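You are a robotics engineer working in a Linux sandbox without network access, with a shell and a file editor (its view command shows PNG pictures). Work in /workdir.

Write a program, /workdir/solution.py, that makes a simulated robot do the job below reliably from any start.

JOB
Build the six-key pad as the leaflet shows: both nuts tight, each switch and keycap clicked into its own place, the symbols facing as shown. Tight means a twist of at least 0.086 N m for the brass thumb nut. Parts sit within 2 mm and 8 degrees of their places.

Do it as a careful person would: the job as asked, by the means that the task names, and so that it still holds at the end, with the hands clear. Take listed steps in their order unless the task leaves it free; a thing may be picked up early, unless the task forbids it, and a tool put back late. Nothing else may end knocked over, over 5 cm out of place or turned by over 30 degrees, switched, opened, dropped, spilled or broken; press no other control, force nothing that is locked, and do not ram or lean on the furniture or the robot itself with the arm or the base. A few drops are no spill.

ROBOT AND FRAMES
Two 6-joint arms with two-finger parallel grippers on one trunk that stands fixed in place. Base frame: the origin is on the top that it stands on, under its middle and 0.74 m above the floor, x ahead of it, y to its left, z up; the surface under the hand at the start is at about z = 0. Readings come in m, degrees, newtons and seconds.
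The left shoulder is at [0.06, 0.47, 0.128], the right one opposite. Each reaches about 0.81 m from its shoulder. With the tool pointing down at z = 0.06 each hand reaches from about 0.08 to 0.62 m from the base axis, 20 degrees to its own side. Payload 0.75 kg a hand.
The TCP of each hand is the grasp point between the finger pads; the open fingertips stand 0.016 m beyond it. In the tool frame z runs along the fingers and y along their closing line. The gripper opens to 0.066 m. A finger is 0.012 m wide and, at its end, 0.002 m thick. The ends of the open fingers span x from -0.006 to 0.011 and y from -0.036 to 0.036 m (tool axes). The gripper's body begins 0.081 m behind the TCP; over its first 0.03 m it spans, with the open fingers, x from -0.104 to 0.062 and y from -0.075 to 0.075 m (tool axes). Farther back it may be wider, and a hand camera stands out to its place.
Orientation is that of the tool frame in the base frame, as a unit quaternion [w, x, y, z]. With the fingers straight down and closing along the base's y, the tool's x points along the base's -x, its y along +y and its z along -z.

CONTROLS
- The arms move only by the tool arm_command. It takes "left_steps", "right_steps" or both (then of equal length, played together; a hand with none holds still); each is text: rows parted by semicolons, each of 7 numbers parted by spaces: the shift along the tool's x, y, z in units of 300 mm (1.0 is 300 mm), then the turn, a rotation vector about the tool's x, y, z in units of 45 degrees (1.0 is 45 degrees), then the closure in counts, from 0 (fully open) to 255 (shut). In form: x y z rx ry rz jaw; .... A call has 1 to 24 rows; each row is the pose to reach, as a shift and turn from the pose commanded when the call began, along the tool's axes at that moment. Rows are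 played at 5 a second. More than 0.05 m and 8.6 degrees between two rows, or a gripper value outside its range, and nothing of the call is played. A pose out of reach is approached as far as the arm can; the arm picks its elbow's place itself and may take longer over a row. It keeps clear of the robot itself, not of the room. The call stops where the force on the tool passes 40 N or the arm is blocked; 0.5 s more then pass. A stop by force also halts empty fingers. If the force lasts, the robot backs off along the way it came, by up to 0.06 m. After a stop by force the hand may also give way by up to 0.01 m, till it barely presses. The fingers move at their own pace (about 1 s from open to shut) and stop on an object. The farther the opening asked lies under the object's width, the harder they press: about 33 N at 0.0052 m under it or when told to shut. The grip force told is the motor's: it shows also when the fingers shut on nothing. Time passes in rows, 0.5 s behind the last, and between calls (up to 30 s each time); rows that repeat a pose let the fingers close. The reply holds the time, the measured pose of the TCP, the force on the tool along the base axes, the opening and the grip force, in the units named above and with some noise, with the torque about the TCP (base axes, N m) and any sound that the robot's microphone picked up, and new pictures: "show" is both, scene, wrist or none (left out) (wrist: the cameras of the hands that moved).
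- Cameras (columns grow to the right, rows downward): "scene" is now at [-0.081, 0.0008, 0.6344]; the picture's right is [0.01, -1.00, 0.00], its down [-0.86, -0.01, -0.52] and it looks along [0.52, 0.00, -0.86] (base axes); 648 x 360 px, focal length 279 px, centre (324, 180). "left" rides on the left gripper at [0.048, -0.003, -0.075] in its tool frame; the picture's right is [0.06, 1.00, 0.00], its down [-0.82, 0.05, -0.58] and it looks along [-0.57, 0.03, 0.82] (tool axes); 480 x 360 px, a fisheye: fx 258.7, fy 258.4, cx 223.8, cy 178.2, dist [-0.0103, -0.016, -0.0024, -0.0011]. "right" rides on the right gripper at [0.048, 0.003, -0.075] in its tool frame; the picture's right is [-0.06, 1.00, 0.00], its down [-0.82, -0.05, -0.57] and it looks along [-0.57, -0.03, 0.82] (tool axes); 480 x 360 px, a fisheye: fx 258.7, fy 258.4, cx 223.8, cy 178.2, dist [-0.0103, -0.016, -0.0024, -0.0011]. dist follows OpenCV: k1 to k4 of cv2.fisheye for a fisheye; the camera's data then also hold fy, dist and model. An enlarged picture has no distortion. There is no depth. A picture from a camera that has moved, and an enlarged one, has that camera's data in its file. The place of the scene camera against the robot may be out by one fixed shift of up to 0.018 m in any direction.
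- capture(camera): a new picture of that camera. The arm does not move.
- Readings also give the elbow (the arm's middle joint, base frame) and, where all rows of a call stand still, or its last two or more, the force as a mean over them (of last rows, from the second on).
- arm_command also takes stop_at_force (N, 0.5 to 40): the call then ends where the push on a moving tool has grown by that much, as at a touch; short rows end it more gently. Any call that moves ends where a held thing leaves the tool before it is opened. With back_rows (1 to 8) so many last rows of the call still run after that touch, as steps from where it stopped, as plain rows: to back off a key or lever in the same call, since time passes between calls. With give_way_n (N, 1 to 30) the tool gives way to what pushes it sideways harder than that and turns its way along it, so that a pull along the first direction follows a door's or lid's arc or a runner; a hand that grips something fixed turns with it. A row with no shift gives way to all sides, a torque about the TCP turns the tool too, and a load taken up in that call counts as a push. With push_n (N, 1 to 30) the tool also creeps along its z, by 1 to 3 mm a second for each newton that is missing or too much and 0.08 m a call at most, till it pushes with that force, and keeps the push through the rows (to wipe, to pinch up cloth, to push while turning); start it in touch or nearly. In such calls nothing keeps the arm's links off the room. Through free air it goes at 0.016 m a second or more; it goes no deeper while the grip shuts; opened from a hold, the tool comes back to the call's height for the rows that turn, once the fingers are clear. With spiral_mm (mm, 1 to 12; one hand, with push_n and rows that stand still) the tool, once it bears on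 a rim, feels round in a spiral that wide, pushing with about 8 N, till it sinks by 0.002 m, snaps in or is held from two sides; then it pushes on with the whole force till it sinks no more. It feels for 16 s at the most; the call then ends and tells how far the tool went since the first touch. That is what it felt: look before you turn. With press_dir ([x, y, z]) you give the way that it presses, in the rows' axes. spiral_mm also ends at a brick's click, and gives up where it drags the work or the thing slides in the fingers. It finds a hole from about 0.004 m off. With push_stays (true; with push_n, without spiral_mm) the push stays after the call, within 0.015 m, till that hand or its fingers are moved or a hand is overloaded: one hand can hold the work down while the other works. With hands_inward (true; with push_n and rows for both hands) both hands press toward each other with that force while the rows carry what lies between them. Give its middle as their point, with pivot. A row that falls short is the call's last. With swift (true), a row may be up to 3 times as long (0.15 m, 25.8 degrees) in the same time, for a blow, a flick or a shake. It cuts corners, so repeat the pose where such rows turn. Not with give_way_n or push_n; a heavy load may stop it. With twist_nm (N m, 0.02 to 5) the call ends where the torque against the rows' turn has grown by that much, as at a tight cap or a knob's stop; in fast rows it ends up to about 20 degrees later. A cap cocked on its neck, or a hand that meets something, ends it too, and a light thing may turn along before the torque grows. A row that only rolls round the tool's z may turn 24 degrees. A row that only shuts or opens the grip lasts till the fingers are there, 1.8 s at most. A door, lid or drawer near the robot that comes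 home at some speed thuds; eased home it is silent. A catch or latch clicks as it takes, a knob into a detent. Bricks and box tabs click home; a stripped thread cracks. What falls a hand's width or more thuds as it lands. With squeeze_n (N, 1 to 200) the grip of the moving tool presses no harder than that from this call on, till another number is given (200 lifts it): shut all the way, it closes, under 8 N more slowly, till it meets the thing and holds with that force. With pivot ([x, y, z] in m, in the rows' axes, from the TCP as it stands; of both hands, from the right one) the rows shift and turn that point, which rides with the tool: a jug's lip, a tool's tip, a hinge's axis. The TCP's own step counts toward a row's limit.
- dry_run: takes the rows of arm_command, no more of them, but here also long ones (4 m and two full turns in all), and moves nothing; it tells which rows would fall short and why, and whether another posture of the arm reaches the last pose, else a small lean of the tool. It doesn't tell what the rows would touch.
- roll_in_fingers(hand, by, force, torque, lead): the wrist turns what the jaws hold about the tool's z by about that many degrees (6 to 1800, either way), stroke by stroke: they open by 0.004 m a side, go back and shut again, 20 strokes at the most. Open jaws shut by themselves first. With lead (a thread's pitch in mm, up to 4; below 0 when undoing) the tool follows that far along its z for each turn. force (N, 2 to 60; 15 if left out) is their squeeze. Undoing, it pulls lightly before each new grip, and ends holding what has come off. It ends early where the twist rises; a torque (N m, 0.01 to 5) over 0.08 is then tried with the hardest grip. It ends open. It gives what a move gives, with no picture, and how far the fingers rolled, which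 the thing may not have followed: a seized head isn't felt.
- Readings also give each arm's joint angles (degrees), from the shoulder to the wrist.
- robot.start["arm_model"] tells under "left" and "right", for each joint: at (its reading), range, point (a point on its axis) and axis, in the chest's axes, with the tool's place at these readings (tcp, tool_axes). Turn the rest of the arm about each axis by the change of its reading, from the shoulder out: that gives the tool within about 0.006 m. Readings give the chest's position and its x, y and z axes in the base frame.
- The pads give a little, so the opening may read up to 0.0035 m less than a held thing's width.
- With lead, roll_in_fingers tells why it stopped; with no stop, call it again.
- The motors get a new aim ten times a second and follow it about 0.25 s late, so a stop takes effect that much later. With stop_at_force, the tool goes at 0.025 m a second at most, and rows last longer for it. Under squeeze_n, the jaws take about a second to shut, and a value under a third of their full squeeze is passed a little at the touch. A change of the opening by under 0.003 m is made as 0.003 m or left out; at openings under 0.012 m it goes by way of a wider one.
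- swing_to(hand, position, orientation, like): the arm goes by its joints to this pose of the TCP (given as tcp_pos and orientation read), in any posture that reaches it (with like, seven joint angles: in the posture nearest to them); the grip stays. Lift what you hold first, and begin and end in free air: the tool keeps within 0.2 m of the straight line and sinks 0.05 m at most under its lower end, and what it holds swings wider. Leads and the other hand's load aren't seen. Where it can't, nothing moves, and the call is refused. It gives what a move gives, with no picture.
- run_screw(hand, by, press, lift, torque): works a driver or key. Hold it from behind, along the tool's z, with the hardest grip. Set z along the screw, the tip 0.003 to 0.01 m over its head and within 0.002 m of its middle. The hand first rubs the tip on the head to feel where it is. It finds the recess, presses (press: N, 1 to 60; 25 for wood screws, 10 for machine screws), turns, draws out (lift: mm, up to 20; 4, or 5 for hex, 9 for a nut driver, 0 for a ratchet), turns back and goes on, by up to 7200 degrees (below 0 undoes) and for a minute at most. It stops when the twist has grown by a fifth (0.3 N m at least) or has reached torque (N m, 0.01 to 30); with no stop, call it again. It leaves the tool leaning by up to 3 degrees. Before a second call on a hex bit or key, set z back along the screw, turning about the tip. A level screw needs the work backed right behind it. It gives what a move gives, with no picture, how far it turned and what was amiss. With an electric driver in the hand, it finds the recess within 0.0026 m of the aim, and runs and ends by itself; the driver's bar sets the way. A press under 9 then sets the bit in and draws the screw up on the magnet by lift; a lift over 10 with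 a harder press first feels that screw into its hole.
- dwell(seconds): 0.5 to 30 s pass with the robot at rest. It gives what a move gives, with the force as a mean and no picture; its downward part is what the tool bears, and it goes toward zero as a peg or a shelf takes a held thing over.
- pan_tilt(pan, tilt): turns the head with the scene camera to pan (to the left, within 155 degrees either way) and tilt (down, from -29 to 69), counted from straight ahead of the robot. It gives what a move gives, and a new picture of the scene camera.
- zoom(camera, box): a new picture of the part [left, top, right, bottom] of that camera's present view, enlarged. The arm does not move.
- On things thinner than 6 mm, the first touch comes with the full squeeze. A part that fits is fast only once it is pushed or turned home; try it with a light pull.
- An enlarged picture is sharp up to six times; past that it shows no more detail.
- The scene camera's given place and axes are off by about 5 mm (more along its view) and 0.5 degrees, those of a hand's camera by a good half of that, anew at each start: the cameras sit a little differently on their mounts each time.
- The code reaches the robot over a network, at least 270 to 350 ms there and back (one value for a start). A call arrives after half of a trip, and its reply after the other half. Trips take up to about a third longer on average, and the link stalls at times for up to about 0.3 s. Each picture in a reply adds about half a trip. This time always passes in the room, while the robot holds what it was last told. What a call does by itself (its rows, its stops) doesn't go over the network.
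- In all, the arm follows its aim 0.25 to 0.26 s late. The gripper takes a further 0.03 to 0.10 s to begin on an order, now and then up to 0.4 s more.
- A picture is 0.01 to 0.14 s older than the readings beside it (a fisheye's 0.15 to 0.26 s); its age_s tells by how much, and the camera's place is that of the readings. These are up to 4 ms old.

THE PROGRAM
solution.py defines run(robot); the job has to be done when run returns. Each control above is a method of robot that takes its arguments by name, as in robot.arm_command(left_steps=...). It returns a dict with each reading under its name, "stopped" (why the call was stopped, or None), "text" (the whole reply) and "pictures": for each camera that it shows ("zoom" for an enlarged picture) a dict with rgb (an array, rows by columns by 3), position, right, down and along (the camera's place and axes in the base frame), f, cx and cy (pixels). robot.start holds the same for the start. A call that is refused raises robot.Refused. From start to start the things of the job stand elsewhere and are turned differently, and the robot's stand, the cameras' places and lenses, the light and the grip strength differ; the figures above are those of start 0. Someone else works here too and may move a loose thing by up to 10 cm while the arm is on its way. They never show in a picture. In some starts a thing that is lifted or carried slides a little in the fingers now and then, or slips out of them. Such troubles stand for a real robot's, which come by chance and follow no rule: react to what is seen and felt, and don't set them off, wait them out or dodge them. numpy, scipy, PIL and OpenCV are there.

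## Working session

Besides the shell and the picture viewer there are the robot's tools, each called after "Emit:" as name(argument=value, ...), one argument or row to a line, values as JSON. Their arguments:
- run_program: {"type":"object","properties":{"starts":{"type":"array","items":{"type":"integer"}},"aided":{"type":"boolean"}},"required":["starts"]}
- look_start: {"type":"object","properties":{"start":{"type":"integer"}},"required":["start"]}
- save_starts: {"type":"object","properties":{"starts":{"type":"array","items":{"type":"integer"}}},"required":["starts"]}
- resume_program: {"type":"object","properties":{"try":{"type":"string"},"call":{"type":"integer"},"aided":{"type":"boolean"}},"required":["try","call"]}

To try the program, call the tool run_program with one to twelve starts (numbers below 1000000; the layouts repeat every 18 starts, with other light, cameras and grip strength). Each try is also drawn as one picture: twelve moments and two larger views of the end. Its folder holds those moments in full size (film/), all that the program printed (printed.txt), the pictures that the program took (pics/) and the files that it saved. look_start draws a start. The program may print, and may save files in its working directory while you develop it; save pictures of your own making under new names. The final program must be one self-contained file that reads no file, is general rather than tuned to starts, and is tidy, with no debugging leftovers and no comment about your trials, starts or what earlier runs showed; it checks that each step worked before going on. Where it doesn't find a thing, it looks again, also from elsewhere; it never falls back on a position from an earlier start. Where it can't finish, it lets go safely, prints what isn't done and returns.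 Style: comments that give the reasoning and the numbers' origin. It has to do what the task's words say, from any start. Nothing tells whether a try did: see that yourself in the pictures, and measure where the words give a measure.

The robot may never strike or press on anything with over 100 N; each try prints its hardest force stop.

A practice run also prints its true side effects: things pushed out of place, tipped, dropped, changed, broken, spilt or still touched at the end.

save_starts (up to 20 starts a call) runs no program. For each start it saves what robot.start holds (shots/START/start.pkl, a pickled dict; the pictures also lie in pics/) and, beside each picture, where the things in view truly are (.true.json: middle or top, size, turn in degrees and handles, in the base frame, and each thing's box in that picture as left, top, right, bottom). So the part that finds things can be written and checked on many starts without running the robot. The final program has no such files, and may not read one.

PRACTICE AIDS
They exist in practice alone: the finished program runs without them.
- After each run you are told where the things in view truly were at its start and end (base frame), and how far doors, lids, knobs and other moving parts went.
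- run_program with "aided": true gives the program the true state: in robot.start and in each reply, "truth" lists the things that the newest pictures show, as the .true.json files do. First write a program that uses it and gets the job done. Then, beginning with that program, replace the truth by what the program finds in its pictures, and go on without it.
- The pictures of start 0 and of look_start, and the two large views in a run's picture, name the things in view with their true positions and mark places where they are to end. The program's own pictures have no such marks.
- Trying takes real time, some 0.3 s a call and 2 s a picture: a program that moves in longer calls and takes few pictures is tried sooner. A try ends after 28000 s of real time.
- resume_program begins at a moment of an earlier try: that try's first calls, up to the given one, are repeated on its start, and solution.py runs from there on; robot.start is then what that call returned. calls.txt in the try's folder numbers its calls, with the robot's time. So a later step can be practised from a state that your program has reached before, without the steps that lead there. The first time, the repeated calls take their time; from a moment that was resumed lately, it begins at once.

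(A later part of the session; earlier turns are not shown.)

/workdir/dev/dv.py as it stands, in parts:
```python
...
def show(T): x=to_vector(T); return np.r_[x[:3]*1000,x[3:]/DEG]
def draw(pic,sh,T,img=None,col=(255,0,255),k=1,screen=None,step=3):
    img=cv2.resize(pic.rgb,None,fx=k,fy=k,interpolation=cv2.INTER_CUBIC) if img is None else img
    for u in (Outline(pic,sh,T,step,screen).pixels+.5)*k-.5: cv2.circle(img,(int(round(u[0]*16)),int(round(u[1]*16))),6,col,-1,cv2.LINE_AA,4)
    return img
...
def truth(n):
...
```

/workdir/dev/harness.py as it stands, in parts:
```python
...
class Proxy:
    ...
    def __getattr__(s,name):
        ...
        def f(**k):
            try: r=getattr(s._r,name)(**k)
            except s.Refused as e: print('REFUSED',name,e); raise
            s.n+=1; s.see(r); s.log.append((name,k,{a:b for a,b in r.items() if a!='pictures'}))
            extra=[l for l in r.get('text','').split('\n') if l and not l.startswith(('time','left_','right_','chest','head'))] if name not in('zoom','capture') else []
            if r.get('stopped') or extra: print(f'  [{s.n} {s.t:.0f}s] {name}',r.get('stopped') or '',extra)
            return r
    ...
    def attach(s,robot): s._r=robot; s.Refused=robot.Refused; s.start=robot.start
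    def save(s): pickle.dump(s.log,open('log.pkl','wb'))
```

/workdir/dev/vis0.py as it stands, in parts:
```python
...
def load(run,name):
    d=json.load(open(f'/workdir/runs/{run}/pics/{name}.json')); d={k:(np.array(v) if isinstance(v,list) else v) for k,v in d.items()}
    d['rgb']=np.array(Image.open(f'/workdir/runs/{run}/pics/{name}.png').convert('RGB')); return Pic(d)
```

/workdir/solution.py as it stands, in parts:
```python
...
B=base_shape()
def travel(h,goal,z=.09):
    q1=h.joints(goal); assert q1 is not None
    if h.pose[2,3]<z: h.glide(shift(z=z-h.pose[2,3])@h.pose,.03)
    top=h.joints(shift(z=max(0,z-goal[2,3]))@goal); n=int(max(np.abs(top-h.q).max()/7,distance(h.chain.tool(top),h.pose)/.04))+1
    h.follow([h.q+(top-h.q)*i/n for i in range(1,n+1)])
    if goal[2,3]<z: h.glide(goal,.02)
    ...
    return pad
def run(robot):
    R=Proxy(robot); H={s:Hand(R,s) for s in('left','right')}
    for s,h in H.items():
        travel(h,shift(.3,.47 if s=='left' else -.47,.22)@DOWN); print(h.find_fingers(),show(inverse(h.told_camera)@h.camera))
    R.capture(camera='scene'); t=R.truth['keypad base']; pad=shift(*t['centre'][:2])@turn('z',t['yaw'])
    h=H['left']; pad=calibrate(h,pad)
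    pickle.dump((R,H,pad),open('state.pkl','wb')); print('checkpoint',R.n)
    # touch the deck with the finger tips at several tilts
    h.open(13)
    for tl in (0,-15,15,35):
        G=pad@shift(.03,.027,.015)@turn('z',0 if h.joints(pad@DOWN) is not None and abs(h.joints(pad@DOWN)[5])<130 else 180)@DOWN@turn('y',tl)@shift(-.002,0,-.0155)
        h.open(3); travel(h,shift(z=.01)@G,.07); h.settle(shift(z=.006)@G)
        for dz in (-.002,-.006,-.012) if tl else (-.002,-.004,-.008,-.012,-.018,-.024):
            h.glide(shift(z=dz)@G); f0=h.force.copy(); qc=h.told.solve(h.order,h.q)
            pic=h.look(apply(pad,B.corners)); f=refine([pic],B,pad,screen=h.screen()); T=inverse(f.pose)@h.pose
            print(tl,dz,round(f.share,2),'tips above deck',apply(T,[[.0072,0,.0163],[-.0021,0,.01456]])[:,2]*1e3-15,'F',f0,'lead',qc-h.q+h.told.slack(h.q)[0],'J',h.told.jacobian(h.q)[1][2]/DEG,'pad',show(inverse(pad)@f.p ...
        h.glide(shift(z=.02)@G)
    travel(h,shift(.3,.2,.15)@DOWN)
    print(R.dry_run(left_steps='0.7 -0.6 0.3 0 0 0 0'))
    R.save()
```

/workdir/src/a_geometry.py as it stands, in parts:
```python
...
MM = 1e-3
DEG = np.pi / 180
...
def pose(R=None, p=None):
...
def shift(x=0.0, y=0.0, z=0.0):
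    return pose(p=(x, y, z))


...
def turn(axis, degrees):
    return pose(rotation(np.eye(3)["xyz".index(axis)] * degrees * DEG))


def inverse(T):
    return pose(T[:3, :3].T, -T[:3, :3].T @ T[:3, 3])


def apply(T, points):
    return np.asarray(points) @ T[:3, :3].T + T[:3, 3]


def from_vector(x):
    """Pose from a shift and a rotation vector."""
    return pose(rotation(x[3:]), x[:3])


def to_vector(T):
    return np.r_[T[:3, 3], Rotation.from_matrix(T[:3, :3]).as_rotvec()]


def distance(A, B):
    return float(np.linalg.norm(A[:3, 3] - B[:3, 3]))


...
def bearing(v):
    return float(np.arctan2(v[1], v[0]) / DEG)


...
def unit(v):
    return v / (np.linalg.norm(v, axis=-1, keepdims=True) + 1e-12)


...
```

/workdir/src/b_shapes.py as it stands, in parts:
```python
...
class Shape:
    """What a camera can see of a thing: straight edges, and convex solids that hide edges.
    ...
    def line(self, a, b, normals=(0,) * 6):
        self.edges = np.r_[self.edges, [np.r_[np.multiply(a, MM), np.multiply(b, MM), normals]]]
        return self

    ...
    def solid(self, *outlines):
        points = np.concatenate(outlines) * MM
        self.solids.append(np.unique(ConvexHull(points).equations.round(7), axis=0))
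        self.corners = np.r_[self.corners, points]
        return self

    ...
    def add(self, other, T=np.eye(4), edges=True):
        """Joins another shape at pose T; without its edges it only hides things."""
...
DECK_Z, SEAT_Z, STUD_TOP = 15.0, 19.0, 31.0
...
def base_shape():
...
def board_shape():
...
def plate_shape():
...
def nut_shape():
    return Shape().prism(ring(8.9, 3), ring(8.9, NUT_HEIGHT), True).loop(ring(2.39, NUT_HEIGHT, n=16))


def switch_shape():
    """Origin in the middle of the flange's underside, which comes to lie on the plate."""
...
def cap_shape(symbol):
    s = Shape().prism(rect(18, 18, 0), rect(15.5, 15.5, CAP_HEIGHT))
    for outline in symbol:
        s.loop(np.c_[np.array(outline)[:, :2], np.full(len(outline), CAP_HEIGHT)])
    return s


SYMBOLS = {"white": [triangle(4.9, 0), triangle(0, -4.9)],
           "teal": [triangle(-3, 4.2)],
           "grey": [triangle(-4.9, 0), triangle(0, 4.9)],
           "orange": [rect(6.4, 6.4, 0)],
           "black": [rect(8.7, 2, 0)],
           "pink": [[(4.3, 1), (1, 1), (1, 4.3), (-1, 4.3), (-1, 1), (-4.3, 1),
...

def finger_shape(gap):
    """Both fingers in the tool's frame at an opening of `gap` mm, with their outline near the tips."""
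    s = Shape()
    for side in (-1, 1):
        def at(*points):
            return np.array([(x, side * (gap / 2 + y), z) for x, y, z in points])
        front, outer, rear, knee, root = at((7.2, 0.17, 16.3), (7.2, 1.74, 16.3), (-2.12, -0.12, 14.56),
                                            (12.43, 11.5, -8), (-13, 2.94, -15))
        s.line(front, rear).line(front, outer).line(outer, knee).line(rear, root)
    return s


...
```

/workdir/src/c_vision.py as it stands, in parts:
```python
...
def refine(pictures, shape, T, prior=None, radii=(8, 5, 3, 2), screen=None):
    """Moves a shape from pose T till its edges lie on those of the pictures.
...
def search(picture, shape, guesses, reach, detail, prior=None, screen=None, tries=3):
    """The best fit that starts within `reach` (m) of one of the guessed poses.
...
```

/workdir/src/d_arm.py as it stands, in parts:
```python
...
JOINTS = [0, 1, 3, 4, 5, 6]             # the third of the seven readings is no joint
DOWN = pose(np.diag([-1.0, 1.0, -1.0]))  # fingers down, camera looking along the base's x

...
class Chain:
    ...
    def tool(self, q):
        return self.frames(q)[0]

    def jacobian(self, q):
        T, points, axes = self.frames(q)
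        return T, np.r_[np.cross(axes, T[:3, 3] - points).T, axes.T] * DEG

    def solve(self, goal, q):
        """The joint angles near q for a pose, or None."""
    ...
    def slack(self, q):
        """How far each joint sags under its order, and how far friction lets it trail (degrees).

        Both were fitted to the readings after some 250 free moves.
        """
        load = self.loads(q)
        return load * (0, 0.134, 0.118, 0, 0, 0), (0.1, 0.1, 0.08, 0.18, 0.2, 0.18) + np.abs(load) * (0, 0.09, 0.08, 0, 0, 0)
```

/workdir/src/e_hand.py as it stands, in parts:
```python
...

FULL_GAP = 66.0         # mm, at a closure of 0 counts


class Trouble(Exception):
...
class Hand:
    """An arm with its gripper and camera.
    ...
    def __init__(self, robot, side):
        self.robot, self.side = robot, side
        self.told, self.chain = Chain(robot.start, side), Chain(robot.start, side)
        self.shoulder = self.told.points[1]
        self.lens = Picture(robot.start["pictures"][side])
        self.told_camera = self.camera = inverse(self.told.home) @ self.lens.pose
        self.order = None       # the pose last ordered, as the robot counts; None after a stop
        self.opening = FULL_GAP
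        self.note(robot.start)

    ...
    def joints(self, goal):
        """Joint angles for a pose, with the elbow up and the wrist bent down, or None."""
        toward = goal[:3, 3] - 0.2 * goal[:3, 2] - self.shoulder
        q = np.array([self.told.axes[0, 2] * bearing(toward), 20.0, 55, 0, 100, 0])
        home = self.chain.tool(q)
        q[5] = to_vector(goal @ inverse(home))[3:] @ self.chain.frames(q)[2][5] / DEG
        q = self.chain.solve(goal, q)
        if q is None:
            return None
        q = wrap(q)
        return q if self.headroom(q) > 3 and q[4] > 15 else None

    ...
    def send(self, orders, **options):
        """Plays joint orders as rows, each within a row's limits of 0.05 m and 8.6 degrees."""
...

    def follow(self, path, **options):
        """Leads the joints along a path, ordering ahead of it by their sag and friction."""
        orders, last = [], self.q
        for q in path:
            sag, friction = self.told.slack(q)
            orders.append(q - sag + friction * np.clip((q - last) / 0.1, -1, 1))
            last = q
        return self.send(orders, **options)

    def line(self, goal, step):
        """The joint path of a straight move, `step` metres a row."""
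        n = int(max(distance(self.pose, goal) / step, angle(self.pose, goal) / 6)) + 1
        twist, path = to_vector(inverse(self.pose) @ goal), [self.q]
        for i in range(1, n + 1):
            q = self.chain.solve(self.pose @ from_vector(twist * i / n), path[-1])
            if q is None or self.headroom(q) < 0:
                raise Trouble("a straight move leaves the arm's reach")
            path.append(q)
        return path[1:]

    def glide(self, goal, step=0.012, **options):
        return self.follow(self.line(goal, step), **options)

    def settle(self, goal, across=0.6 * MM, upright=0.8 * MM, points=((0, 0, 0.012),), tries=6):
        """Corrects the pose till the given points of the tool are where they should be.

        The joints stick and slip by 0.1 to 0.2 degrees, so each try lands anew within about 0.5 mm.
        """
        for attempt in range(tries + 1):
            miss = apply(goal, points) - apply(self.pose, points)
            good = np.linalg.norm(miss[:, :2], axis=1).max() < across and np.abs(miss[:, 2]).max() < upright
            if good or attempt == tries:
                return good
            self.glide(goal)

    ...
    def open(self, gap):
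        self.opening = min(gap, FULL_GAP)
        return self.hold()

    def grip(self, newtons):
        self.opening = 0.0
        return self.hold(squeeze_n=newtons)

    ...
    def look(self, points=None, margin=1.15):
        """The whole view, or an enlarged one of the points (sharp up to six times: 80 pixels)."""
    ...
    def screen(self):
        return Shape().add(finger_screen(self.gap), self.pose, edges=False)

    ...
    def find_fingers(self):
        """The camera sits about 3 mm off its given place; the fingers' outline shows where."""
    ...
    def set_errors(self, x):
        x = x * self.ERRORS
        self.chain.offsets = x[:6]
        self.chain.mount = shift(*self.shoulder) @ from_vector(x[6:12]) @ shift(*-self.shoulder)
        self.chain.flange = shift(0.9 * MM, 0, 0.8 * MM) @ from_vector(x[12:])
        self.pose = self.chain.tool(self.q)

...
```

Emit:
run_program(
  starts=[105],
  aided=true,
)

```text
start 105: the program crashed; ended at 82 s after 57 calls; force stops 0; side effects: none; picture: runs/014_start105/film.png
truly, at the start (base frame, m): keypad base middle [0.265, 0.011, 0.016], turned -88.0 degrees; keypad circuit board middle [0.36, 0.226, 0.016], turned -91.0 degrees; switch plate middle [0.348, -0.218, 0.017], turned -89.0 degrees; brass thumb nut middle [0.435, -0.025, 0.006], turned 0.0 degrees; brass thumb nut middle [0.355, -0.023, 0.006], turned 155.0 degrees; red key switch middle [0.169, 0.346, 0.008], turned -101.0 degrees; yellow key switch middle [0.19, 0.146, 0.008], turned -99.0 degrees; blue key switch middle [0.341, 0.387, 0.008], turned 75.0 degrees; brown key switch middle [0.179, -0.024, 0.008], turned 49.0 degrees; green key switch middle [0.371, 0.08, 0.008], turned 54.0 degrees;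 purple key switch middle [0.416, 0.201, 0.008], turned -38.0 degrees; white keycap middle [0.225, -0.154, 0.006], turned 2.0 degrees; teal keycap middle [0.17, -0.273, 0.006], turned -116.0 degrees; grey keycap middle [0.207, -0.227, 0.006], turned -130.0 degrees; orange keycap middle [0.388, -0.095, 0.006], turned -50.0 degrees; black keycap middle [0.132, 0.075, 0.006], turned 134.0 degrees
truly, at the end (base frame, m): keypad base middle [0.265, 0.011, 0.016], turned -88.0 degrees; keypad circuit board middle [0.36, 0.226, 0.016], turned -91.0 degrees; switch plate middle [0.348, -0.218, 0.017], turned -89.0 degrees; brass thumb nut middle [0.435, -0.025, 0.006], turned 0.0 degrees; brass thumb nut middle [0.355, -0.023, 0.006], turned 155.0 degrees; red key switch middle [0.169, 0.346, 0.008], turned -101.0 degrees; yellow key switch middle [0.19, 0.146, 0.008], turned -99.0 degrees; blue key switch middle [0.341, 0.387, 0.008], turned 75.0 degrees; brown key switch middle [0.179, -0.024, 0.008], turned 49.0 degrees; green key switch middle [0.371, 0.08, 0.008], turned 54.0 degrees; purple key switch middle [0.416, 0.201, 0.008], turned -38.0 degrees; white keycap middle [0.225, -0.154, 0.006], turned 2.0 degrees; teal keycap middle [0.17, -0.273, 0.006], turned -116.0 degrees; grey keycap middle [0.207, -0.227, 0.006], turned -130.0 degrees; orange keycap middle [0.388, -0.095, 0.006], turned -50.0 degrees; black keycap middle [0.132, 0.075, 0.006], turned 134.0 degrees
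0.2   0.16 -1.68 -0.37] J [-0.   -0.54 -0.3   0.   -0.01  0.  ] pad [-1.27  0.22 -0.39  0.33 -0.2   0.21]
  [43 67s] arm_command  ["left joints allow a turn about the tool's z of: [150.0, -200.0]"]
  [44 68s] arm_command  ["left joints allow a turn about the tool's z of: [150.0, -200.0]"]
  [45 69s] arm_command  ["left joints allow a turn about the tool's z of: [150.0, -200.0]"]
  [46 71s] arm_command  ["left joints allow a turn about the tool's z of: [140.0, -200.0]"]
  [47 72s] arm_command  ["left joints allow a turn about the tool's z of: [140.0, -200.0]"]
  [48 73s] arm_command  ["left joints allow a turn about the tool's z of: [140.0, -200.0]"]
  [49 74s] arm_command  ["left joints allow a turn about the tool's z of: [140.0, -200.0]"]
-15 -0.002 0.68 tips above deck [-2.24  1.83] F [ 0.5 -0.7  8. ] lead [-0.03  1.11  0.22  0.3   0.15 -0.08] J [-0.   -0.54 -0.33  0.02 -0.05  0.  ] pad [-2.17  0.36 -0.47  0.62 -0.5   0.26]
  [51 76s] arm_command  ["left joints allow a turn about the tool's z of: [140.0, -200.0]"]
-15 -0.006 0.66 tips above deck [-1.95  2.18] F [-1.4  2.6 11.4] lead [-0.06  1.44  0.39  0.23 -0.06 -0.19] J [-0.   -0.54 -0.33  0.02 -0.05  0.  ] pad [-1.59  0.23 -0.54  0.33 -0.41  0.17]
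  [53 78s] arm_command  ["left joints allow a turn about the tool's z of: [140.0, -200.0]"]
-15 -0.012 0.62 tips above deck [-1.93  2.29] F [-2.   3.2 16.7] lead [-0.    1.9   0.71  0.18 -0.11 -0.38] J [-0.   -0.54 -0.33  0.02 -0.05  0.  ] pad [-1.58  0.31 -0.7   0.33 -0.41  0.15]
  [55 80s] arm_command  ["left joints allow a turn about the tool's z of: [140.0, -200.0]"]
  [56 81s] arm_command  ["left joints allow a turn about the tool's z of: [140.0, -200.0]"]
  [57 82s] arm_command  ["left joints allow a turn about the tool's z of: [140.0, -200.0]"]
Traceback (most recent call last):
  File "solution.py", line 37, in run
    h.open(3); travel(h,shift(z=.01)@G,.07); h.settle(shift(z=.006)@G)
               ~~~~~~^^^^^^^^^^^^^^^^^^^^^^
  File "solution.py", line 8, in travel
    top=h.joints(shift(z=max(0,z-goal[2,3]))@goal); n=int(max(np.abs(top-h.q).max()/7,distance(h.chain.tool(top),h.pose)/.04))+1
                                                                     ~~~^~~~
TypeError: unsupported operand type(s) for -: 'NoneType' and 'float'
```

```bash
cd /workdir; grep -v "joints allow" runs/014_start105/printed.txt | cut -c1-220 | head -40; sed -i "s/'chest','head'))/'chest','head','left joints','right joints'))/" dev/harness.py
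```

```text
True [-2.52  1.55  6.7   0.    0.04 -0.12]
True [ 0.57 -2.47 -3.25  0.   -0.02  0.15]
cal 0 0.18 0.79 [ 3.84 -2.11  4.05  0.18 -0.73 -2.13]
cal -45 0.18 0.76 [-0.13 -0.07 -0.18 -0.19  0.17 -0.13]
cal -150 0.18 0.93 [-0.57  1.16 -0.95 -0.55 -0.08  0.11]
cal 45 0.18 0.86 [-0.32 -0.01 -0.49 -0.41 -0.39 -0.13]
cal 100 0.18 0.81 [ 0.62  0.23  0.04  0.61 -0.23 -0.02]
cal 150 0.18 0.84 [ 0.43  0.11 -0.06  0.14 -0.26  0.05]
cal 0 0.18 0.53 [-1.21  4.8  -0.39 -1.44 -2.16  0.26]
[ 1.03  1.    2.55  0.87  1.21  1.54 41.01] [-0.08  0.29 -0.39  0.16  0.92  1.9 ] [ 0.72  0.52  1.06 -0.09 -0.09 -0.02]
checkpoint 22
0 -0.002 0.7 tips above deck [-2.21 -0.44] F [ 1.  -3.6 13.1] lead [-0.04  1.55 -0.79  0.02  0.69  0.06] J [-0.   -0.54 -0.29  0.   -0.    0.  ] pad [-0.88  0.21 -0.56  0.21 -0.13  0.14]
0 -0.004 0.7 tips above deck [-2.17 -0.44] F [-4.6 10.   4.7] lead [-0.07  1.38 -0.78  0.19  0.17 -0.3 ] J [-0.   -0.54 -0.29  0.   -0.    0.  ] pad [-0.78  0.45 -0.16  0.11 -0.13  0.14]
0 -0.008 0.69 tips above deck [-2.17 -0.44] F [-5.  10.8  9.2] lead [-0.03  1.6  -0.29  0.2  -0.83 -0.3 ] J [-0.   -0.54 -0.29  0.   -0.    0.  ] pad [-0.82  0.49 -0.17  0.14 -0.13  0.14]
0 -0.012 0.7 tips above deck [-2.17 -0.39] F [-3.8  8.3 17.6] lead [-0.01  2.19  0.04  0.21 -0.71 -0.32] J [-0.   -0.54 -0.29  0.   -0.    0.  ] pad [-0.8   0.31 -0.24  0.14 -0.16  0.15]
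0 -0.018 0.72 tips above deck [-2.07 -0.27] F [-4.7 10.5 24.8] lead [-0.    2.7  -0.03  0.15 -1.33 -0.3 ] J [-0.   -0.54 -0.29  0.   -0.    0.  ] pad [-0.67  0.27 -0.29  0.02 -0.12  0.12]
0 -0.024 0.72 tips above deck [-2.39 -0.57] F [-6.7 15.3 31.7] lead [ 0.01  3.34  0.2   0.16 -1.68 -0.37] J [-0.   -0.54 -0.3   0.   -0.01  0.  ] pad [-1.27  0.22 -0.39  0.33 -0.2   0.21]
-15 -0.002 0.68 tips above deck [-2.24  1.83] F [ 0.5 -0.7  8. ] lead [-0.03  1.11  0.22  0.3   0.15 -0.08] J [-0.   -0.54 -0.33  0.02 -0.05  0.  ] pad [-2.17  0.36 -0.47  0.62 -0.5   0.26]
-15 -0.006 0.66 tips above deck [-1.95  2.18] F [-1.4  2.6 11.4] lead [-0.06  1.44  0.39  0.23 -0.06 -0.19] J [-0.   -0.54 -0.33  0.02 -0.05  0.  ] pad [-1.59  0.23 -0.54  0.33 -0.41  0.17]
-15 -0.012 0.62 tips above deck [-1.93  2.29] F [-2.   3.2 16.7] lead [-0.    1.9   0.71  0.18 -0.11 -0.38] J [-0.   -0.54 -0.33  0.02 -0.05  0.  ] pad [-1.58  0.31 -0.7   0.33 -0.41  0.15]
Traceback (most recent call last):
  File "solution.py", line 37, in run
    h.open(3); travel(h,shift(z=.01)@G,.07); h.settle(shift(z=.006)@G)
               ~~~~~~^^^^^^^^^^^^^^^^^^^^^^
  File "solution.py", line 8, in travel
    top=h.joints(shift(z=max(0,z-goal[2,3]))@goal); n=int(max(np.abs(top-h.q).max()/7,distance(h.chain.tool(top),h.pose)/.04))+1
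                                                                     ~~~^~~~
TypeError: unsupported operand type(s) for -: 'NoneType' and 'float'
```

```bash
cd /workdir; ls runs/014_start105/pics | tr '\n' ' ' | cut -c1-900; python3 - <<'E'
import cv2,glob,numpy as np
f=sorted(glob.glob('/workdir/runs/014_start105/pics/*zoom*.png'))
ims=[cv2.imread(x) for x in (f[-6],f[-1])]
ims=[cv2.resize((255*(i/255.)**.6).astype(np.uint8),None,fx=1.5,fy=1.5,interpolation=cv2.INTER_CUBIC) for i in ims]
cv2.imwrite('/workdir/pics/t.png',np.hstack(ims))
E
```

```text
000_left.json 000_left.png 000_right.json 000_right.png 000_scene.json 000_scene.png 003_zoom.json 003_zoom.png 007_zoom.json 007_zoom.png 008_scene.json 008_scene.png 010_zoom.json 010_zoom.png 013_zoom.json 013_zoom.png 016_zoom.json 016_zoom.png 020_zoom.json 020_zoom.png 023_zoom.json 023_zoom.png 025_zoom.json 025_zoom.png 028_zoom.json 028_zoom.png 040_zoom.json 040_zoom.png 042_zoom.json 042_zoom.png 044_zoom.json 044_zoom.png 047_zoom.json 047_zoom.png 049_zoom.json 049_zoom.png 051_zoom.json 051_zoom.png 061_zoom.json 061_zoom.png 063_zoom.json 063_zoom.png 066_zoom.json 066_zoom.png 
```

View /workdir/pics/t.png

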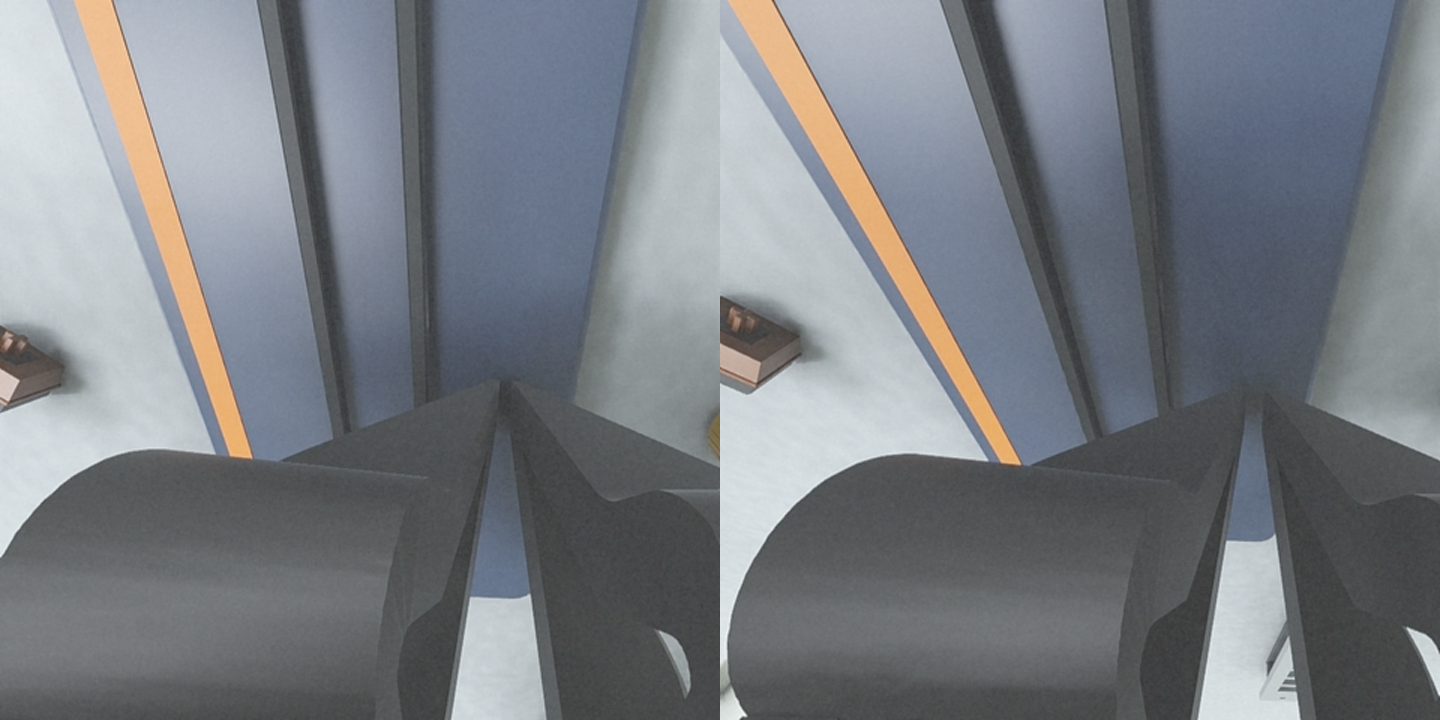

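```bash
cd /workdir; sed -n 18,25p runs/014_start105/calls.txt; python3 - <<'E'
s=open('solution.py').read()
i=s.index('def run(robot)')
s=s[:i]+'''def run(robot):
    R,H,pad=pickle.load(open('/workdir/runs/014_start105/state.pkl','rb')); R.attach(robot); h=H['left']
    print(robot.start.keys())
    for name,x,y,z in (('table',.05,.062,0),('deck',.03,.027,.015),('rail',.03,.009,.0187),('table',-.05,.062,0)):
      for tl in ((0,10,25,40,-25) if x==.05 else (0,)):
        G=pad@shift(x,y,z)@turn('z',180)@DOWN@turn('y',tl)@shift(-.002,0,-.0155)
        if h.joints(shift(z=.05)@G) is None: print('no',tl); continue
        h.open(2); travel(h,shift(z=.012)@G,.06); h.settle(shift(z=.008)@G)
        h.glide(shift(z=-.003)@G,.004); 
        pic=h.look(apply(pad,B.corners)); f=refine([pic],B,pad,screen=h.screen())
        tips=lambda P:apply(inverse(P)@h.pose,[[.0072,0,.0163],[-.0021,0,.01456]])[:,2]*1e3-z*1e3
        print(name,tl,round(f.share,2),'tips by picture',tips(f.pose),'by arm',tips(pad),'F',h.force)
        if tl==0: h.look(apply(h.pose,[[0,0,.016]]))
        h.glide(shift(z=.02)@G)
    travel(h,shift(.3,.2,.15)@DOWN)
    print(R.dry_run(left_steps='0.7 -0.6 0.3 0 0 0 0'))
    R.save()
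'''
open('solution.py','w').write(s)
E
```

```text
18 34.6 s zoom
19 37.8 s arm_command
20 38.1 s zoom
21 44.1 s arm_command
22 44.5 s zoom
23 46.7 s arm_command
24 48.0 s arm_command
25 50.1 s arm_command
```

Emit:
resume_program(
  try="014_start105",
  call=22,
  aided=true,
)

```text
start 105: the program ran to its end; ended at 129 s after 69 calls; force stops 0; side effects: none; picture: runs/015_start105/film.png
truly, at the start (base frame, m): keypad base middle [0.265, 0.011, 0.016], turned -88.0 degrees; keypad circuit board middle [0.36, 0.226, 0.016], turned -91.0 degrees; switch plate middle [0.348, -0.218, 0.017], turned -89.0 degrees; brass thumb nut middle [0.435, -0.025, 0.006], turned 0.0 degrees; brass thumb nut middle [0.355, -0.023, 0.006], turned 155.0 degrees; red key switch middle [0.169, 0.346, 0.008], turned -101.0 degrees; yellow key switch middle [0.19, 0.146, 0.008], turned -99.0 degrees; blue key switch middle [0.341, 0.387, 0.008], turned 75.0 degrees; brown key switch middle [0.179, -0.024, 0.008], turned 49.0 degrees; green key switch middle [0.371, 0.08, 0.008], turned 54.0 degrees; purple key switch middle [0.416, 0.201, 0.008], turned -38.0 degrees; white keycap middle [0.225, -0.154, 0.006], turned 2.0 degrees; teal keycap middle [0.17, -0.273, 0.006], turned -116.0 degrees; grey keycap middle [0.207, -0.227, 0.006], turned -130.0 degrees; orange keycap middle [0.388, -0.095, 0.006], turned -50.0 degrees; black keycap middle [0.132, 0.075, 0.006], turned 134.0 degrees
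truly, at the end (base frame, m): keypad base middle [0.265, 0.011, 0.016], turned -88.0 degrees; keypad circuit board middle [0.36, 0.226, 0.016], turned -91.0 degrees; switch plate middle [0.348, -0.218, 0.017], turned -89.0 degrees; brass thumb nut middle [0.435, -0.025, 0.006], turned 0.0 degrees; brass thumb nut middle [0.355, -0.023, 0.006], turned 155.0 degrees; red key switch middle [0.169, 0.346, 0.008], turned -101.0 degrees; yellow key switch middle [0.19, 0.146, 0.008], turned -99.0 degrees; blue key switch middle [0.341, 0.387, 0.008], turned 75.0 degrees; brown key switch middle [0.179, -0.024, 0.008], turned 49.0 degrees; green key switch middle [0.371, 0.08, 0.008], turned 54.0 degrees; purple key switch middle [0.416, 0.201, 0.008], turned -38.0 degrees; white keycap middle [0.225, -0.154, 0.006], turned 2.0 degrees; teal keycap middle [0.17, -0.273, 0.006], turned -116.0 degrees; grey keycap middle [0.207, -0.227, 0.006], turned -130.0 degrees; orange keycap middle [0.388, -0.095, 0.006], turned -50.0 degrees; black keycap middle [0.132, 0.075, 0.006], turned 134.0 degrees
28s] dry_run  ['every row is in reach']
{'stopped': None, 'text': 'every row is in reach', 'every row is in reach': '', 'truth': [{'name': 'keypad base', 'centre': [0.265, 0.011, 0.016], 'size': [0.19, 0.084, 0.031], 'yaw': -88.0, 'tilt': 0, 'foot_top_z': [0.0, 0.031]}, {'name': 'keypad circuit board', 'centre': [0.36, 0.226, 0.016], 'size': [0.17, 0.05, 0.005], 'yaw': -91.0, 'tilt': 0, 'foot_top_z': [0.014, 0.019]}, {'name': 'switch plate', 'centre': [0.348, -0.218, 0.017], 'size': [0.17, 0.032, 0.005], 'yaw': -89.0, 'tilt': 0, 'foot_top_z': [0.014, 0.019]}, {'name': 'brass thumb nut', 'centre': [0.435, -0.025, 0.006], 'size': [0.018, 0.018, 0.012], 'yaw': 0.0, 'tilt': 0, 'foot_top_z':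 [0.0, 0.012]}, {'name': 'brass thumb nut', 'centre': [0.355, -0.023, 0.006], 'size': [0.018, 0.018, 0.012], 'yaw': 155.0, 'tilt': 0, 'foot_top_z': [0.0, 0.012]}, {'name': 'red key switch', 'centre': [0.169, 0.346, 0.008], 'size': [0.016, 0.016, 0.019], 'yaw': -101.0, 'tilt': 101, 'foot_top_z': [-0.002, 0.017]}, {'name': 'yellow key switch', 'centre': [0.19, 0.146, 0.008], 'size': [0.016, 0.016, 0.019], 'yaw': -99.0, 'tilt': 101, 'foot_top_z': [-0.002, 0.017]}, {'name': 'blue key switch', 'centre': [0.341, 0.387, 0.008], 'size': [0.016, 0.016, 0.019], 'yaw': 75.0, 'tilt': 101, 'foot_top_z': [-0.002, 0.017]}, {'name': 'brown key switch', 'centre': [0.179, -0.024, 0.008], 'size': [0.016, 0.016, 0.019], 'yaw': 49.0, 'tilt': 101, 'foot_top_z': [-0.002, 0.017]}, {'name': 'green key switch', 'centre': [0.371, 0.08, 0.008], 'size': [0.016, 0.016, 0.019], 'yaw': 54.0, 'tilt': 101, 'foot_top_z': [-0.002, 0.017]}, {'name': 'purple key switch', 'centre': [0.416, 0.201, 0.008], 'size': [0.016, 0.016, 0.019], 'yaw': -38.0, 'tilt': 101, 'foot_top_z': [-0.002, 0.017]}, {'name': 'white keycap', 'centre': [0.225, -0.154, 0.006], 'size': [0.018, 0.018, 0.011], 'yaw': 2.0, 'tilt': 0, 'foot_top_z': [0.0, 0.011]}, {'name': 'teal keycap', 'centre': [0.17, -0.273, 0.006], 'size': [0.018, 0.018, 0.011], 'yaw': -116.0, 'tilt': 0, 'foot_top_z': [0.0, 0.011]}, {'name': 'grey keycap', 'centre': [0.207, -0.227, 0.006], 'size': [0.018, 0.018, 0.011], 'yaw': -130.0, 'tilt': 0, 'foot_top_z': [0.0, 0.011]}, {'name': 'orange keycap', 'centre': [0.388, -0.095, 0.006], 'size': [0.018, 0.018, 0.011], 'yaw': -50.0, 'tilt': 0, 'foot_top_z': [0.0, 0.011]}, {'name': 'black keycap', 'centre': [0.132, 0.075, 0.006], 'size': [0.018, 0.018, 0.011], 'yaw': 134.0, 'tilt': 0, 'foot_top_z': [0.0, 0.011]}], 'pictures':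 {}}
```

```bash
cd /workdir; cut -c1-260 runs/015_start105/printed.txt | head -20; python3 - <<'E'
import cv2,glob,numpy as np,json
f=[x for x in sorted(glob.glob('/workdir/runs/015_start105/pics/*zoom*.png')) if json.load(open(x[:-3]+'json'))['f']>1000]
ims=[(255*(cv2.imread(x)/255.)**.55).astype(np.uint8) for x in f[:3]]
cv2.imwrite('/workdir/pics/t.png',np.hstack(ims))
E
```

```text
dict_keys(['stopped', 'text', 'time', 'left_tcp_pos', 'left_orientation', 'left_wrist_force', 'left_wrist_torque', 'left_finger_gap', 'left_gripper_force', 'left_joint angles', 'left_elbow', 'right_tcp_pos', 'right_orientation', 'right_wrist_force', 'right_wri
table 0 0.92 tips by picture [-1.68  0.08] by arm [-2.32 -0.57] F [ 1.6 -1.   9.3]
table 10 0.92 tips by picture [0.26 0.34] by arm [-0.79 -0.7 ] F [-2.1  4.3 11.2]
table 25 0.94 tips by picture [2.64 0.23] by arm [ 2.21 -0.16] F [-0.6  4.5 14. ]
table 40 0.79 tips by picture [6.37 1.55] by arm [5.2  0.45] F [-1.7  4.3 10.5]
no -25
deck 0 0.75 tips by picture [-1.97 -0.26] by arm [-2.44 -0.72] F [ 1.3 -3.1  8.6]
rail 0 0.73 tips by picture [-1.88 -0.16] by arm [-2.21 -0.49] F [-1.5  2.1  7.7]
table 0 0.59 tips by picture [-0.24  1.47] by arm [-2.62 -0.86] F [ 0.1 -1.  11.2]
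  [91 128s] dry_run  ['every row is in reach']
{'stopped': None, 'text': 'every row is in reach', 'every row is in reach': '', 'truth': [{'name': 'keypad base', 'centre': [0.265, 0.011, 0.016], 'size': [0.19, 0.084, 0.031], 'yaw': -88.0, 'tilt': 0, 'foot_top_z': [0.0, 0.031]}, {'name': 'keypad circuit boar
```

View /workdir/pics/t.png

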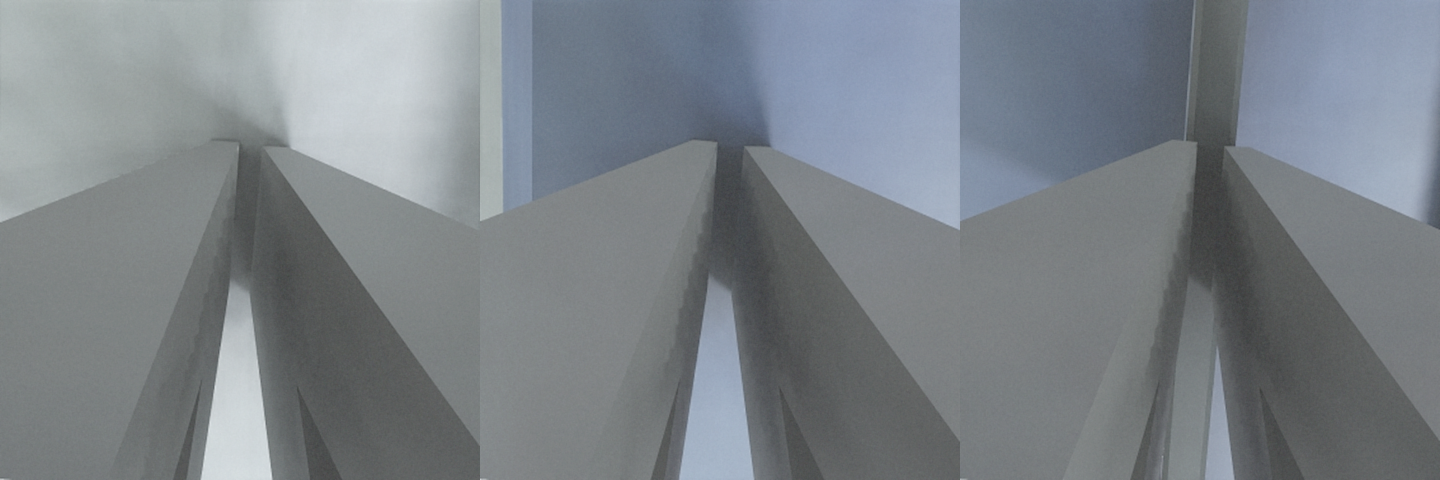

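```bash
cd /workdir
python3 - <<'E'
p='src/b_shapes.py'; s=open(p).read()
i=s.index('def finger_shape')
s=s[:i]+'''# The tool's frame has its origin between the very ends of the fingers, as found by touching the table.

def both_fingers(gap, *points):
    """Points of a finger (y outward from its pad) on both sides, at an opening of `gap` mm."""
    return [np.array([(x, side * (gap / 2 + y), z) for x, y, z in points]) for side in (-1, 1)]


def finger_shape(gap):
    """The fingers' outline near their tips, as the hand's camera sees it."""
    s = Shape()
    for front, outer, rear, knee, root in both_fingers(gap, (4.5, 0.17, 1.8), (4.5, 1.74, 1.8), (-4.82, -0.12, 0.06),
                                                       (9.73, 11.5, -22.5), (-15.7, 2.94, -29.5)):
        s.line(front, rear).line(front, outer).line(outer, knee).line(rear, root)
    return s


def finger_screen(gap):
    """What the fingers hide from the hand's camera, with about 0.4 mm to spare."""
    s = Shape()
    for points in both_fingers(gap, (5.7, -0.3, 0.4), (5.7, 2.1, 0.4), (-5.2, -0.5, 0.4), (-5.2, 2.5, 0.4),
                               (18, 27, -60), (18, 5, -60), (-33, 7, -75), (-33, 45, -75)):
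        s.solid(points)
    for points in both_fingers(gap, (23, 8, -56), (23, 36, -56), (27, 8, -70), (27, 36, -70),
                               (-28, 8, -95), (-28, 50, -95)):
        s.solid(points)
    return s
'''
open(p,'w').write(s)
p='src/e_hand.py'; s=open(p).read()
s=s.replace('''FULL_GAP = 66.0         # mm, at a closure of 0 counts
''','''FULL_GAP = 66.0                         # mm, at a closure of 0 counts
TIPS = shift(3.4 * MM, 0, 15.8 * MM)    # the fingers' ends, from the TCP
''')
s=s.replace('''        self.told_camera = self.camera = inverse(self.told.home) @ self.lens.pose
''','''        self.told_camera = inverse(self.told.home) @ self.lens.pose
        self.camera = inverse(TIPS) @ self.told_camera
        self.chain.flange = TIPS
''')
s=s.replace("self.chain.flange = shift(0.9 * MM, 0, 0.8 * MM) @ from_vector(x[12:])","self.chain.flange = TIPS @ from_vector(x[12:])")
s=s.replace("points=((0, 0, 0.012),)","points=((0, 0, 0),)")
s=s.replace("toward = goal[:3, 3] - 0.2 * goal[:3, 2] - self.shoulder","toward = goal[:3, 3] - 0.215 * goal[:3, 2] - self.shoulder")
s=s.replace('''    def follow(self, path, **options):
        """Leads the joints along a path, ordering ahead of it by their sag and friction."""
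        orders, last = [], self.q
        for q in path:
            sag, friction = self.told.slack(q)
            orders.append(q - sag + friction * np.clip((q - last) / 0.1, -1, 1))
            last = q
        return self.send(orders, **options)
''','''    def follow(self, path, **options):
        """Leads the joints along a path, ordering ahead of it by their sag and friction."""
        orders, last = [], self.q
        for q in path:
            sag, friction = self.told.slack(q)
            orders.append(q - sag + friction * np.clip((q - last) / 0.1, -1, 1))
            last = q
        return self.send(orders, **options)

    def press(self, goal, *newtons):
        """Bears straight down at `goal` with each force for a row.

        The soft joints are springs: each is ordered ahead by what its share of the force bends it.
        An order that simply lies deeper would also shove sideways, by half as much.
        """
        q = self.chain.solve(goal, self.q)
        sag, friction = self.told.slack(q)
        levers = -self.chain.jacobian(q)[1][2] / DEG * (0, 1, 1, 0, 0, 0)
        return self.send([q - sag + (friction * np.sign(levers) + GIVE * levers * force) * (force > 0)
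                          for force in newtons])
''')
open(p,'w').write(s)
p='src/d_arm.py'; s=open(p).read()
s=s.replace('''DOWN = pose''','''GIVE = np.array([0, 0.134, 0.118, 0, 0, 0])     # degrees that shoulder and elbow yield to 1 N m
DOWN = pose''').replace("return load * (0, 0.134, 0.118, 0, 0, 0), ","return load * GIVE, ")
open(p,'w').write(s)
E
cat > dev/exp.py <<'E'
from harness import *
from e_hand import *
B=base_shape(); BOARD=board_shape(); PLATE=plate_shape(); NUT=nut_shape(); SW=switch_shape(); CAPS={k:cap_shape(v) for k,v in SYMBOLS.items()}
NP=[0]
def dbg(pic,*items,screen=None):
    im=None
    for (sh,T),c in zip(items,((255,0,255),(0,255,255),(255,255,0))): im=draw(pic,sh,T,im,c,screen=screen,step=5)
    NP[0]+=1; cv2.imwrite('d%03d.png'%NP[0],(im if im is not None else pic.rgb)[...,::-1]); return NP[0]
def travel(h,goal,z=.075):
    assert h.joints(goal) is not None,'reach'
    if h.pose[2,3]<z-.003: h.glide(shift(z=z-h.pose[2,3])@h.pose,.03)
    top=h.joints(shift(z=max(0,z-goal[2,3]))@goal); n=int(max(np.abs(top-h.q).max()/7,distance(h.chain.tool(top),h.pose)/.04))+1
    h.follow([h.q+(top-h.q)*i/n for i in range(1,n+1)])
    if goal[2,3]<z: h.glide(goal,.02)
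def calibrate(h,pad):
    S=[]; out=bearing(pad[:3,3]-h.shoulder); pad0=pad
    for yaw,pitch,roll in [(0,0,0),(-45,10,-15),(-100,-10,15),(-150,0,0),(45,-15,15),(100,10,-15),(150,0,10),(0,-15,0)]:
        R=turn('z',out+yaw)@DOWN@turn('y',pitch)@turn('x',roll)
        for d,ax in ((.18,-.42),(.22,-.42),(.26,-.3),(.26,-.6)):
            goal=shift(*(pad[:3,3]+[0,0,.015]-R[:3,:3]@(h.camera[:3,3]+d*unit(np.array([ax,0,.91])))))@R
            if h.joints(goal) is not None and np.linalg.norm(goal[:2,3])>.17 and goal[0,3]<.4: break
        else: continue
        travel(h,goal); pic=h.look(apply(pad,B.corners))
        G=[shift(z=z)@pad@turn('z',a) for a in (range(-12,13,3) if len(S)<3 else (-3,0,3)) for z in ((-.015,0,.015) if len(S)<3 else (0,))]
        f=search(pic,B,G,.04 if len(S)<3 else .015,2.5*MM,screen=h.screen(),tries=5)
        if f.share>.5: S.append((h.q,inverse(pic.pose)@f.pose,f.information)); pad,sz=h.calibrate(S,pad0)
    print('cal',sz,h.chain.offsets,show(h.chain.flange))
    return pad
def park(h): travel(h,shift(.3,.47 if h.side=='left' else -.47,.2)@DOWN)
def setup(robot):
    R=Proxy(robot); H={s:Hand(R,s) for s in('left','right')}
    for s,h in H.items(): park(h); h.find_fingers()
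    R.capture(camera='scene'); t=R.truth['keypad base']; pad=shift(*t['centre'][:2])@turn('z',t['yaw']); pads={}
    for s in('right','left'):
        pads[s]=calibrate(H[s],pad)
        if s=='right': park(H[s])
    return R,H,pads
def tpose(R,name,zc):
    t=R.truth[name]; return shift(*t['centre'])@turn('z',t['yaw'])@turn('y',t['tilt'])@shift(z=-zc*MM)
def near(T0,p,r): 
    return lambda T:to_vector(inverse(T0)@T)/((p*MM,)*3+(r*DEG,)*3)
def resting(T0,z=1.5,r=.7):
    def prior(T):
        return np.r_[(T[:3,3]-T0[:3,3])/(.02,.02,z*MM),np.cross(T[2,:3],T0[2,:3])/(r*DEG),to_vector(T@inverse(T0))[5]/1.0]
    return prior
def sight(h,shape,T,reach=.008,yaws=(0,),detail=.8,extra=None,prior=None,tag=''):
    pts=apply(T,shape.corners); pic=h.look(np.r_[pts+reach*.7,pts-reach*.7]); scr=h.screen()
    if extra: scr.add(*extra,False)
    c=T[:3,3]; G=[shift(*c)@turn('z',a)@shift(*-c)@T for a in yaws]
    f=search(pic,shape,G,reach,detail*MM,prior or resting(T),scr)
    print(' sight',tag,dbg(pic,(shape,f.pose),screen=scr),round(f.share,2),f.count,show(inverse(T)@f.pose)); return f.pose
def inhand(h,shape,G,tag='',reach=.003):
    pic=h.look(apply(h.pose@G,shape.corners),1.3); T=h.pose@G
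    f=search(pic,shape,[T@turn('y',a) for a in (-6,0,6)] if len(shape.corners) and np.ptp(shape.corners[:,0])<.05 else [T],reach,.5*MM,near(T,3,8),h.screen()); G2=inverse(h.pose)@f.pose
    print(' inhand',tag,dbg(pic,(shape,f.pose),screen=h.screen()),round(f.share,2),f.count,show(inverse(G)@G2),'gap',round(h.gap,1)); return G2
def best(h,options):
    c=[(abs(q[5])+abs(q[3]),i) for i,T in enumerate(options) for q in [h.joints(T)] if q is not None]
    return min(c)[1]
def pick(h,shape,T,grasps,width,force=20,yaws=(0,),back=.035,tag=''):
    g=grasps[best(h,[T@g for g in grasps])]
    h.opening=width+12
    travel(h,T@g@shift(z=-back)); T=sight(h,shape,T,yaws=yaws,tag=tag)
    h.glide(T@g@shift(z=-.014)); T=sight(h,shape,T,.003,tag=tag)
    h.glide(T@g@shift(z=-.001),.005); ok=h.settle(T@g,1*MM,.7*MM)
    print(' at',ok,show(inverse(T@g)@h.pose)); h.grip(force); G=inverse(h.pose)@T; print(' gap',h.gap,h.last_force if hasattr(h,'last_force') else '')
    h.glide(shift(z=.025)@h.pose); return inhand(h,shape,G,tag)
def checkpoint(name,*state): pickle.dump(state,open(name+'.pkl','wb')); print('CHECKPOINT',name,state[0].n)
def restore(robot,run,name):
    st=pickle.load(open(f'/workdir/runs/{run}/{name}.pkl','rb')); st[0].attach(robot); return st
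E
cat > solution.py <<'E'
import sys; sys.path.insert(0,'/workdir/dev')
from exp import *
def strip(R,h,pad,name,shape,zc,zg,seat,under,flips):
    T=tpose(R,name,zc)
    G=pick(h,shape,T,[turn('z',a)@shift(z=zg*MM)@DOWN for a in(0,180)],32,25,yaws=(-2,0,2),tag=name)
    places=[pad@shift(z=seat*MM)@turn('z',a) for a in flips]; k=best(h,[P@inverse(G) for P in places]); rel=inverse(pad)@places[k]
    travel(h,shift(z=.06)@pad@rel@inverse(G),.085)
    G=inhand(h,shape,G); pad=sight(h,under,pad,.004,extra=(shape,h.pose@G),tag='pad',prior=resting(pad,1,.3))
    top=(STUD_TOP-seat)*MM
    h.glide(shift(z=top+.008)@pad@rel@inverse(G)); pad2=sight(h,under,pad,.002,extra=(shape,h.pose@G),tag='pad',prior=near(pad,.5,.2))
    goal=pad2@rel@inverse(G); holes=apply(G,[[-.075,0,0],[.075,0,0]])
    ok=h.settle(shift(z=top+.002)@goal,.5*MM,1*MM,holes,10); print('settled',ok,(apply(inverse(pad2)@h.pose,holes))*1e3)
    h.glide(shift(z=top-.005)@goal,.003); print('down',(apply(inverse(pad2)@h.pose,holes))*1e3,h.force)
    G2=inhand(h,shape,G)
    h.glide(shift(z=.001)@goal,.003); print('down',(apply(inverse(pad2)@h.pose,holes))*1e3,h.force)
    G2=inhand(h,shape,G)
    h.open(42); h.glide(shift(z=.05)@h.pose); sight(h,shape,pad2@rel,.004,prior=near(pad2@rel,10,10),tag='seated'); return sight(h,Shape().add(under).add(shape,rel),pad2,.004)
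def run(robot):
    R,H,pads=setup(robot); checkpoint('cal',R,H,pads)
    pads['left']=strip(R,H['left'],pads['left'],'keypad circuit board',BOARD,2.4,-2,SEAT_Z,B,(0,)); park(H['left'])
    checkpoint('board',R,H,pads)
    pads['right']=strip(R,H['right'],pads['right'],'switch plate',PLATE,2.5,1,SEAT_Z+1.6,Shape().add(B).add(BOARD,shift(z=SEAT_Z*MM)),(0,180))
    checkpoint('plate',R,H,pads)
    R.save()
E
```

```text
(no output)
```

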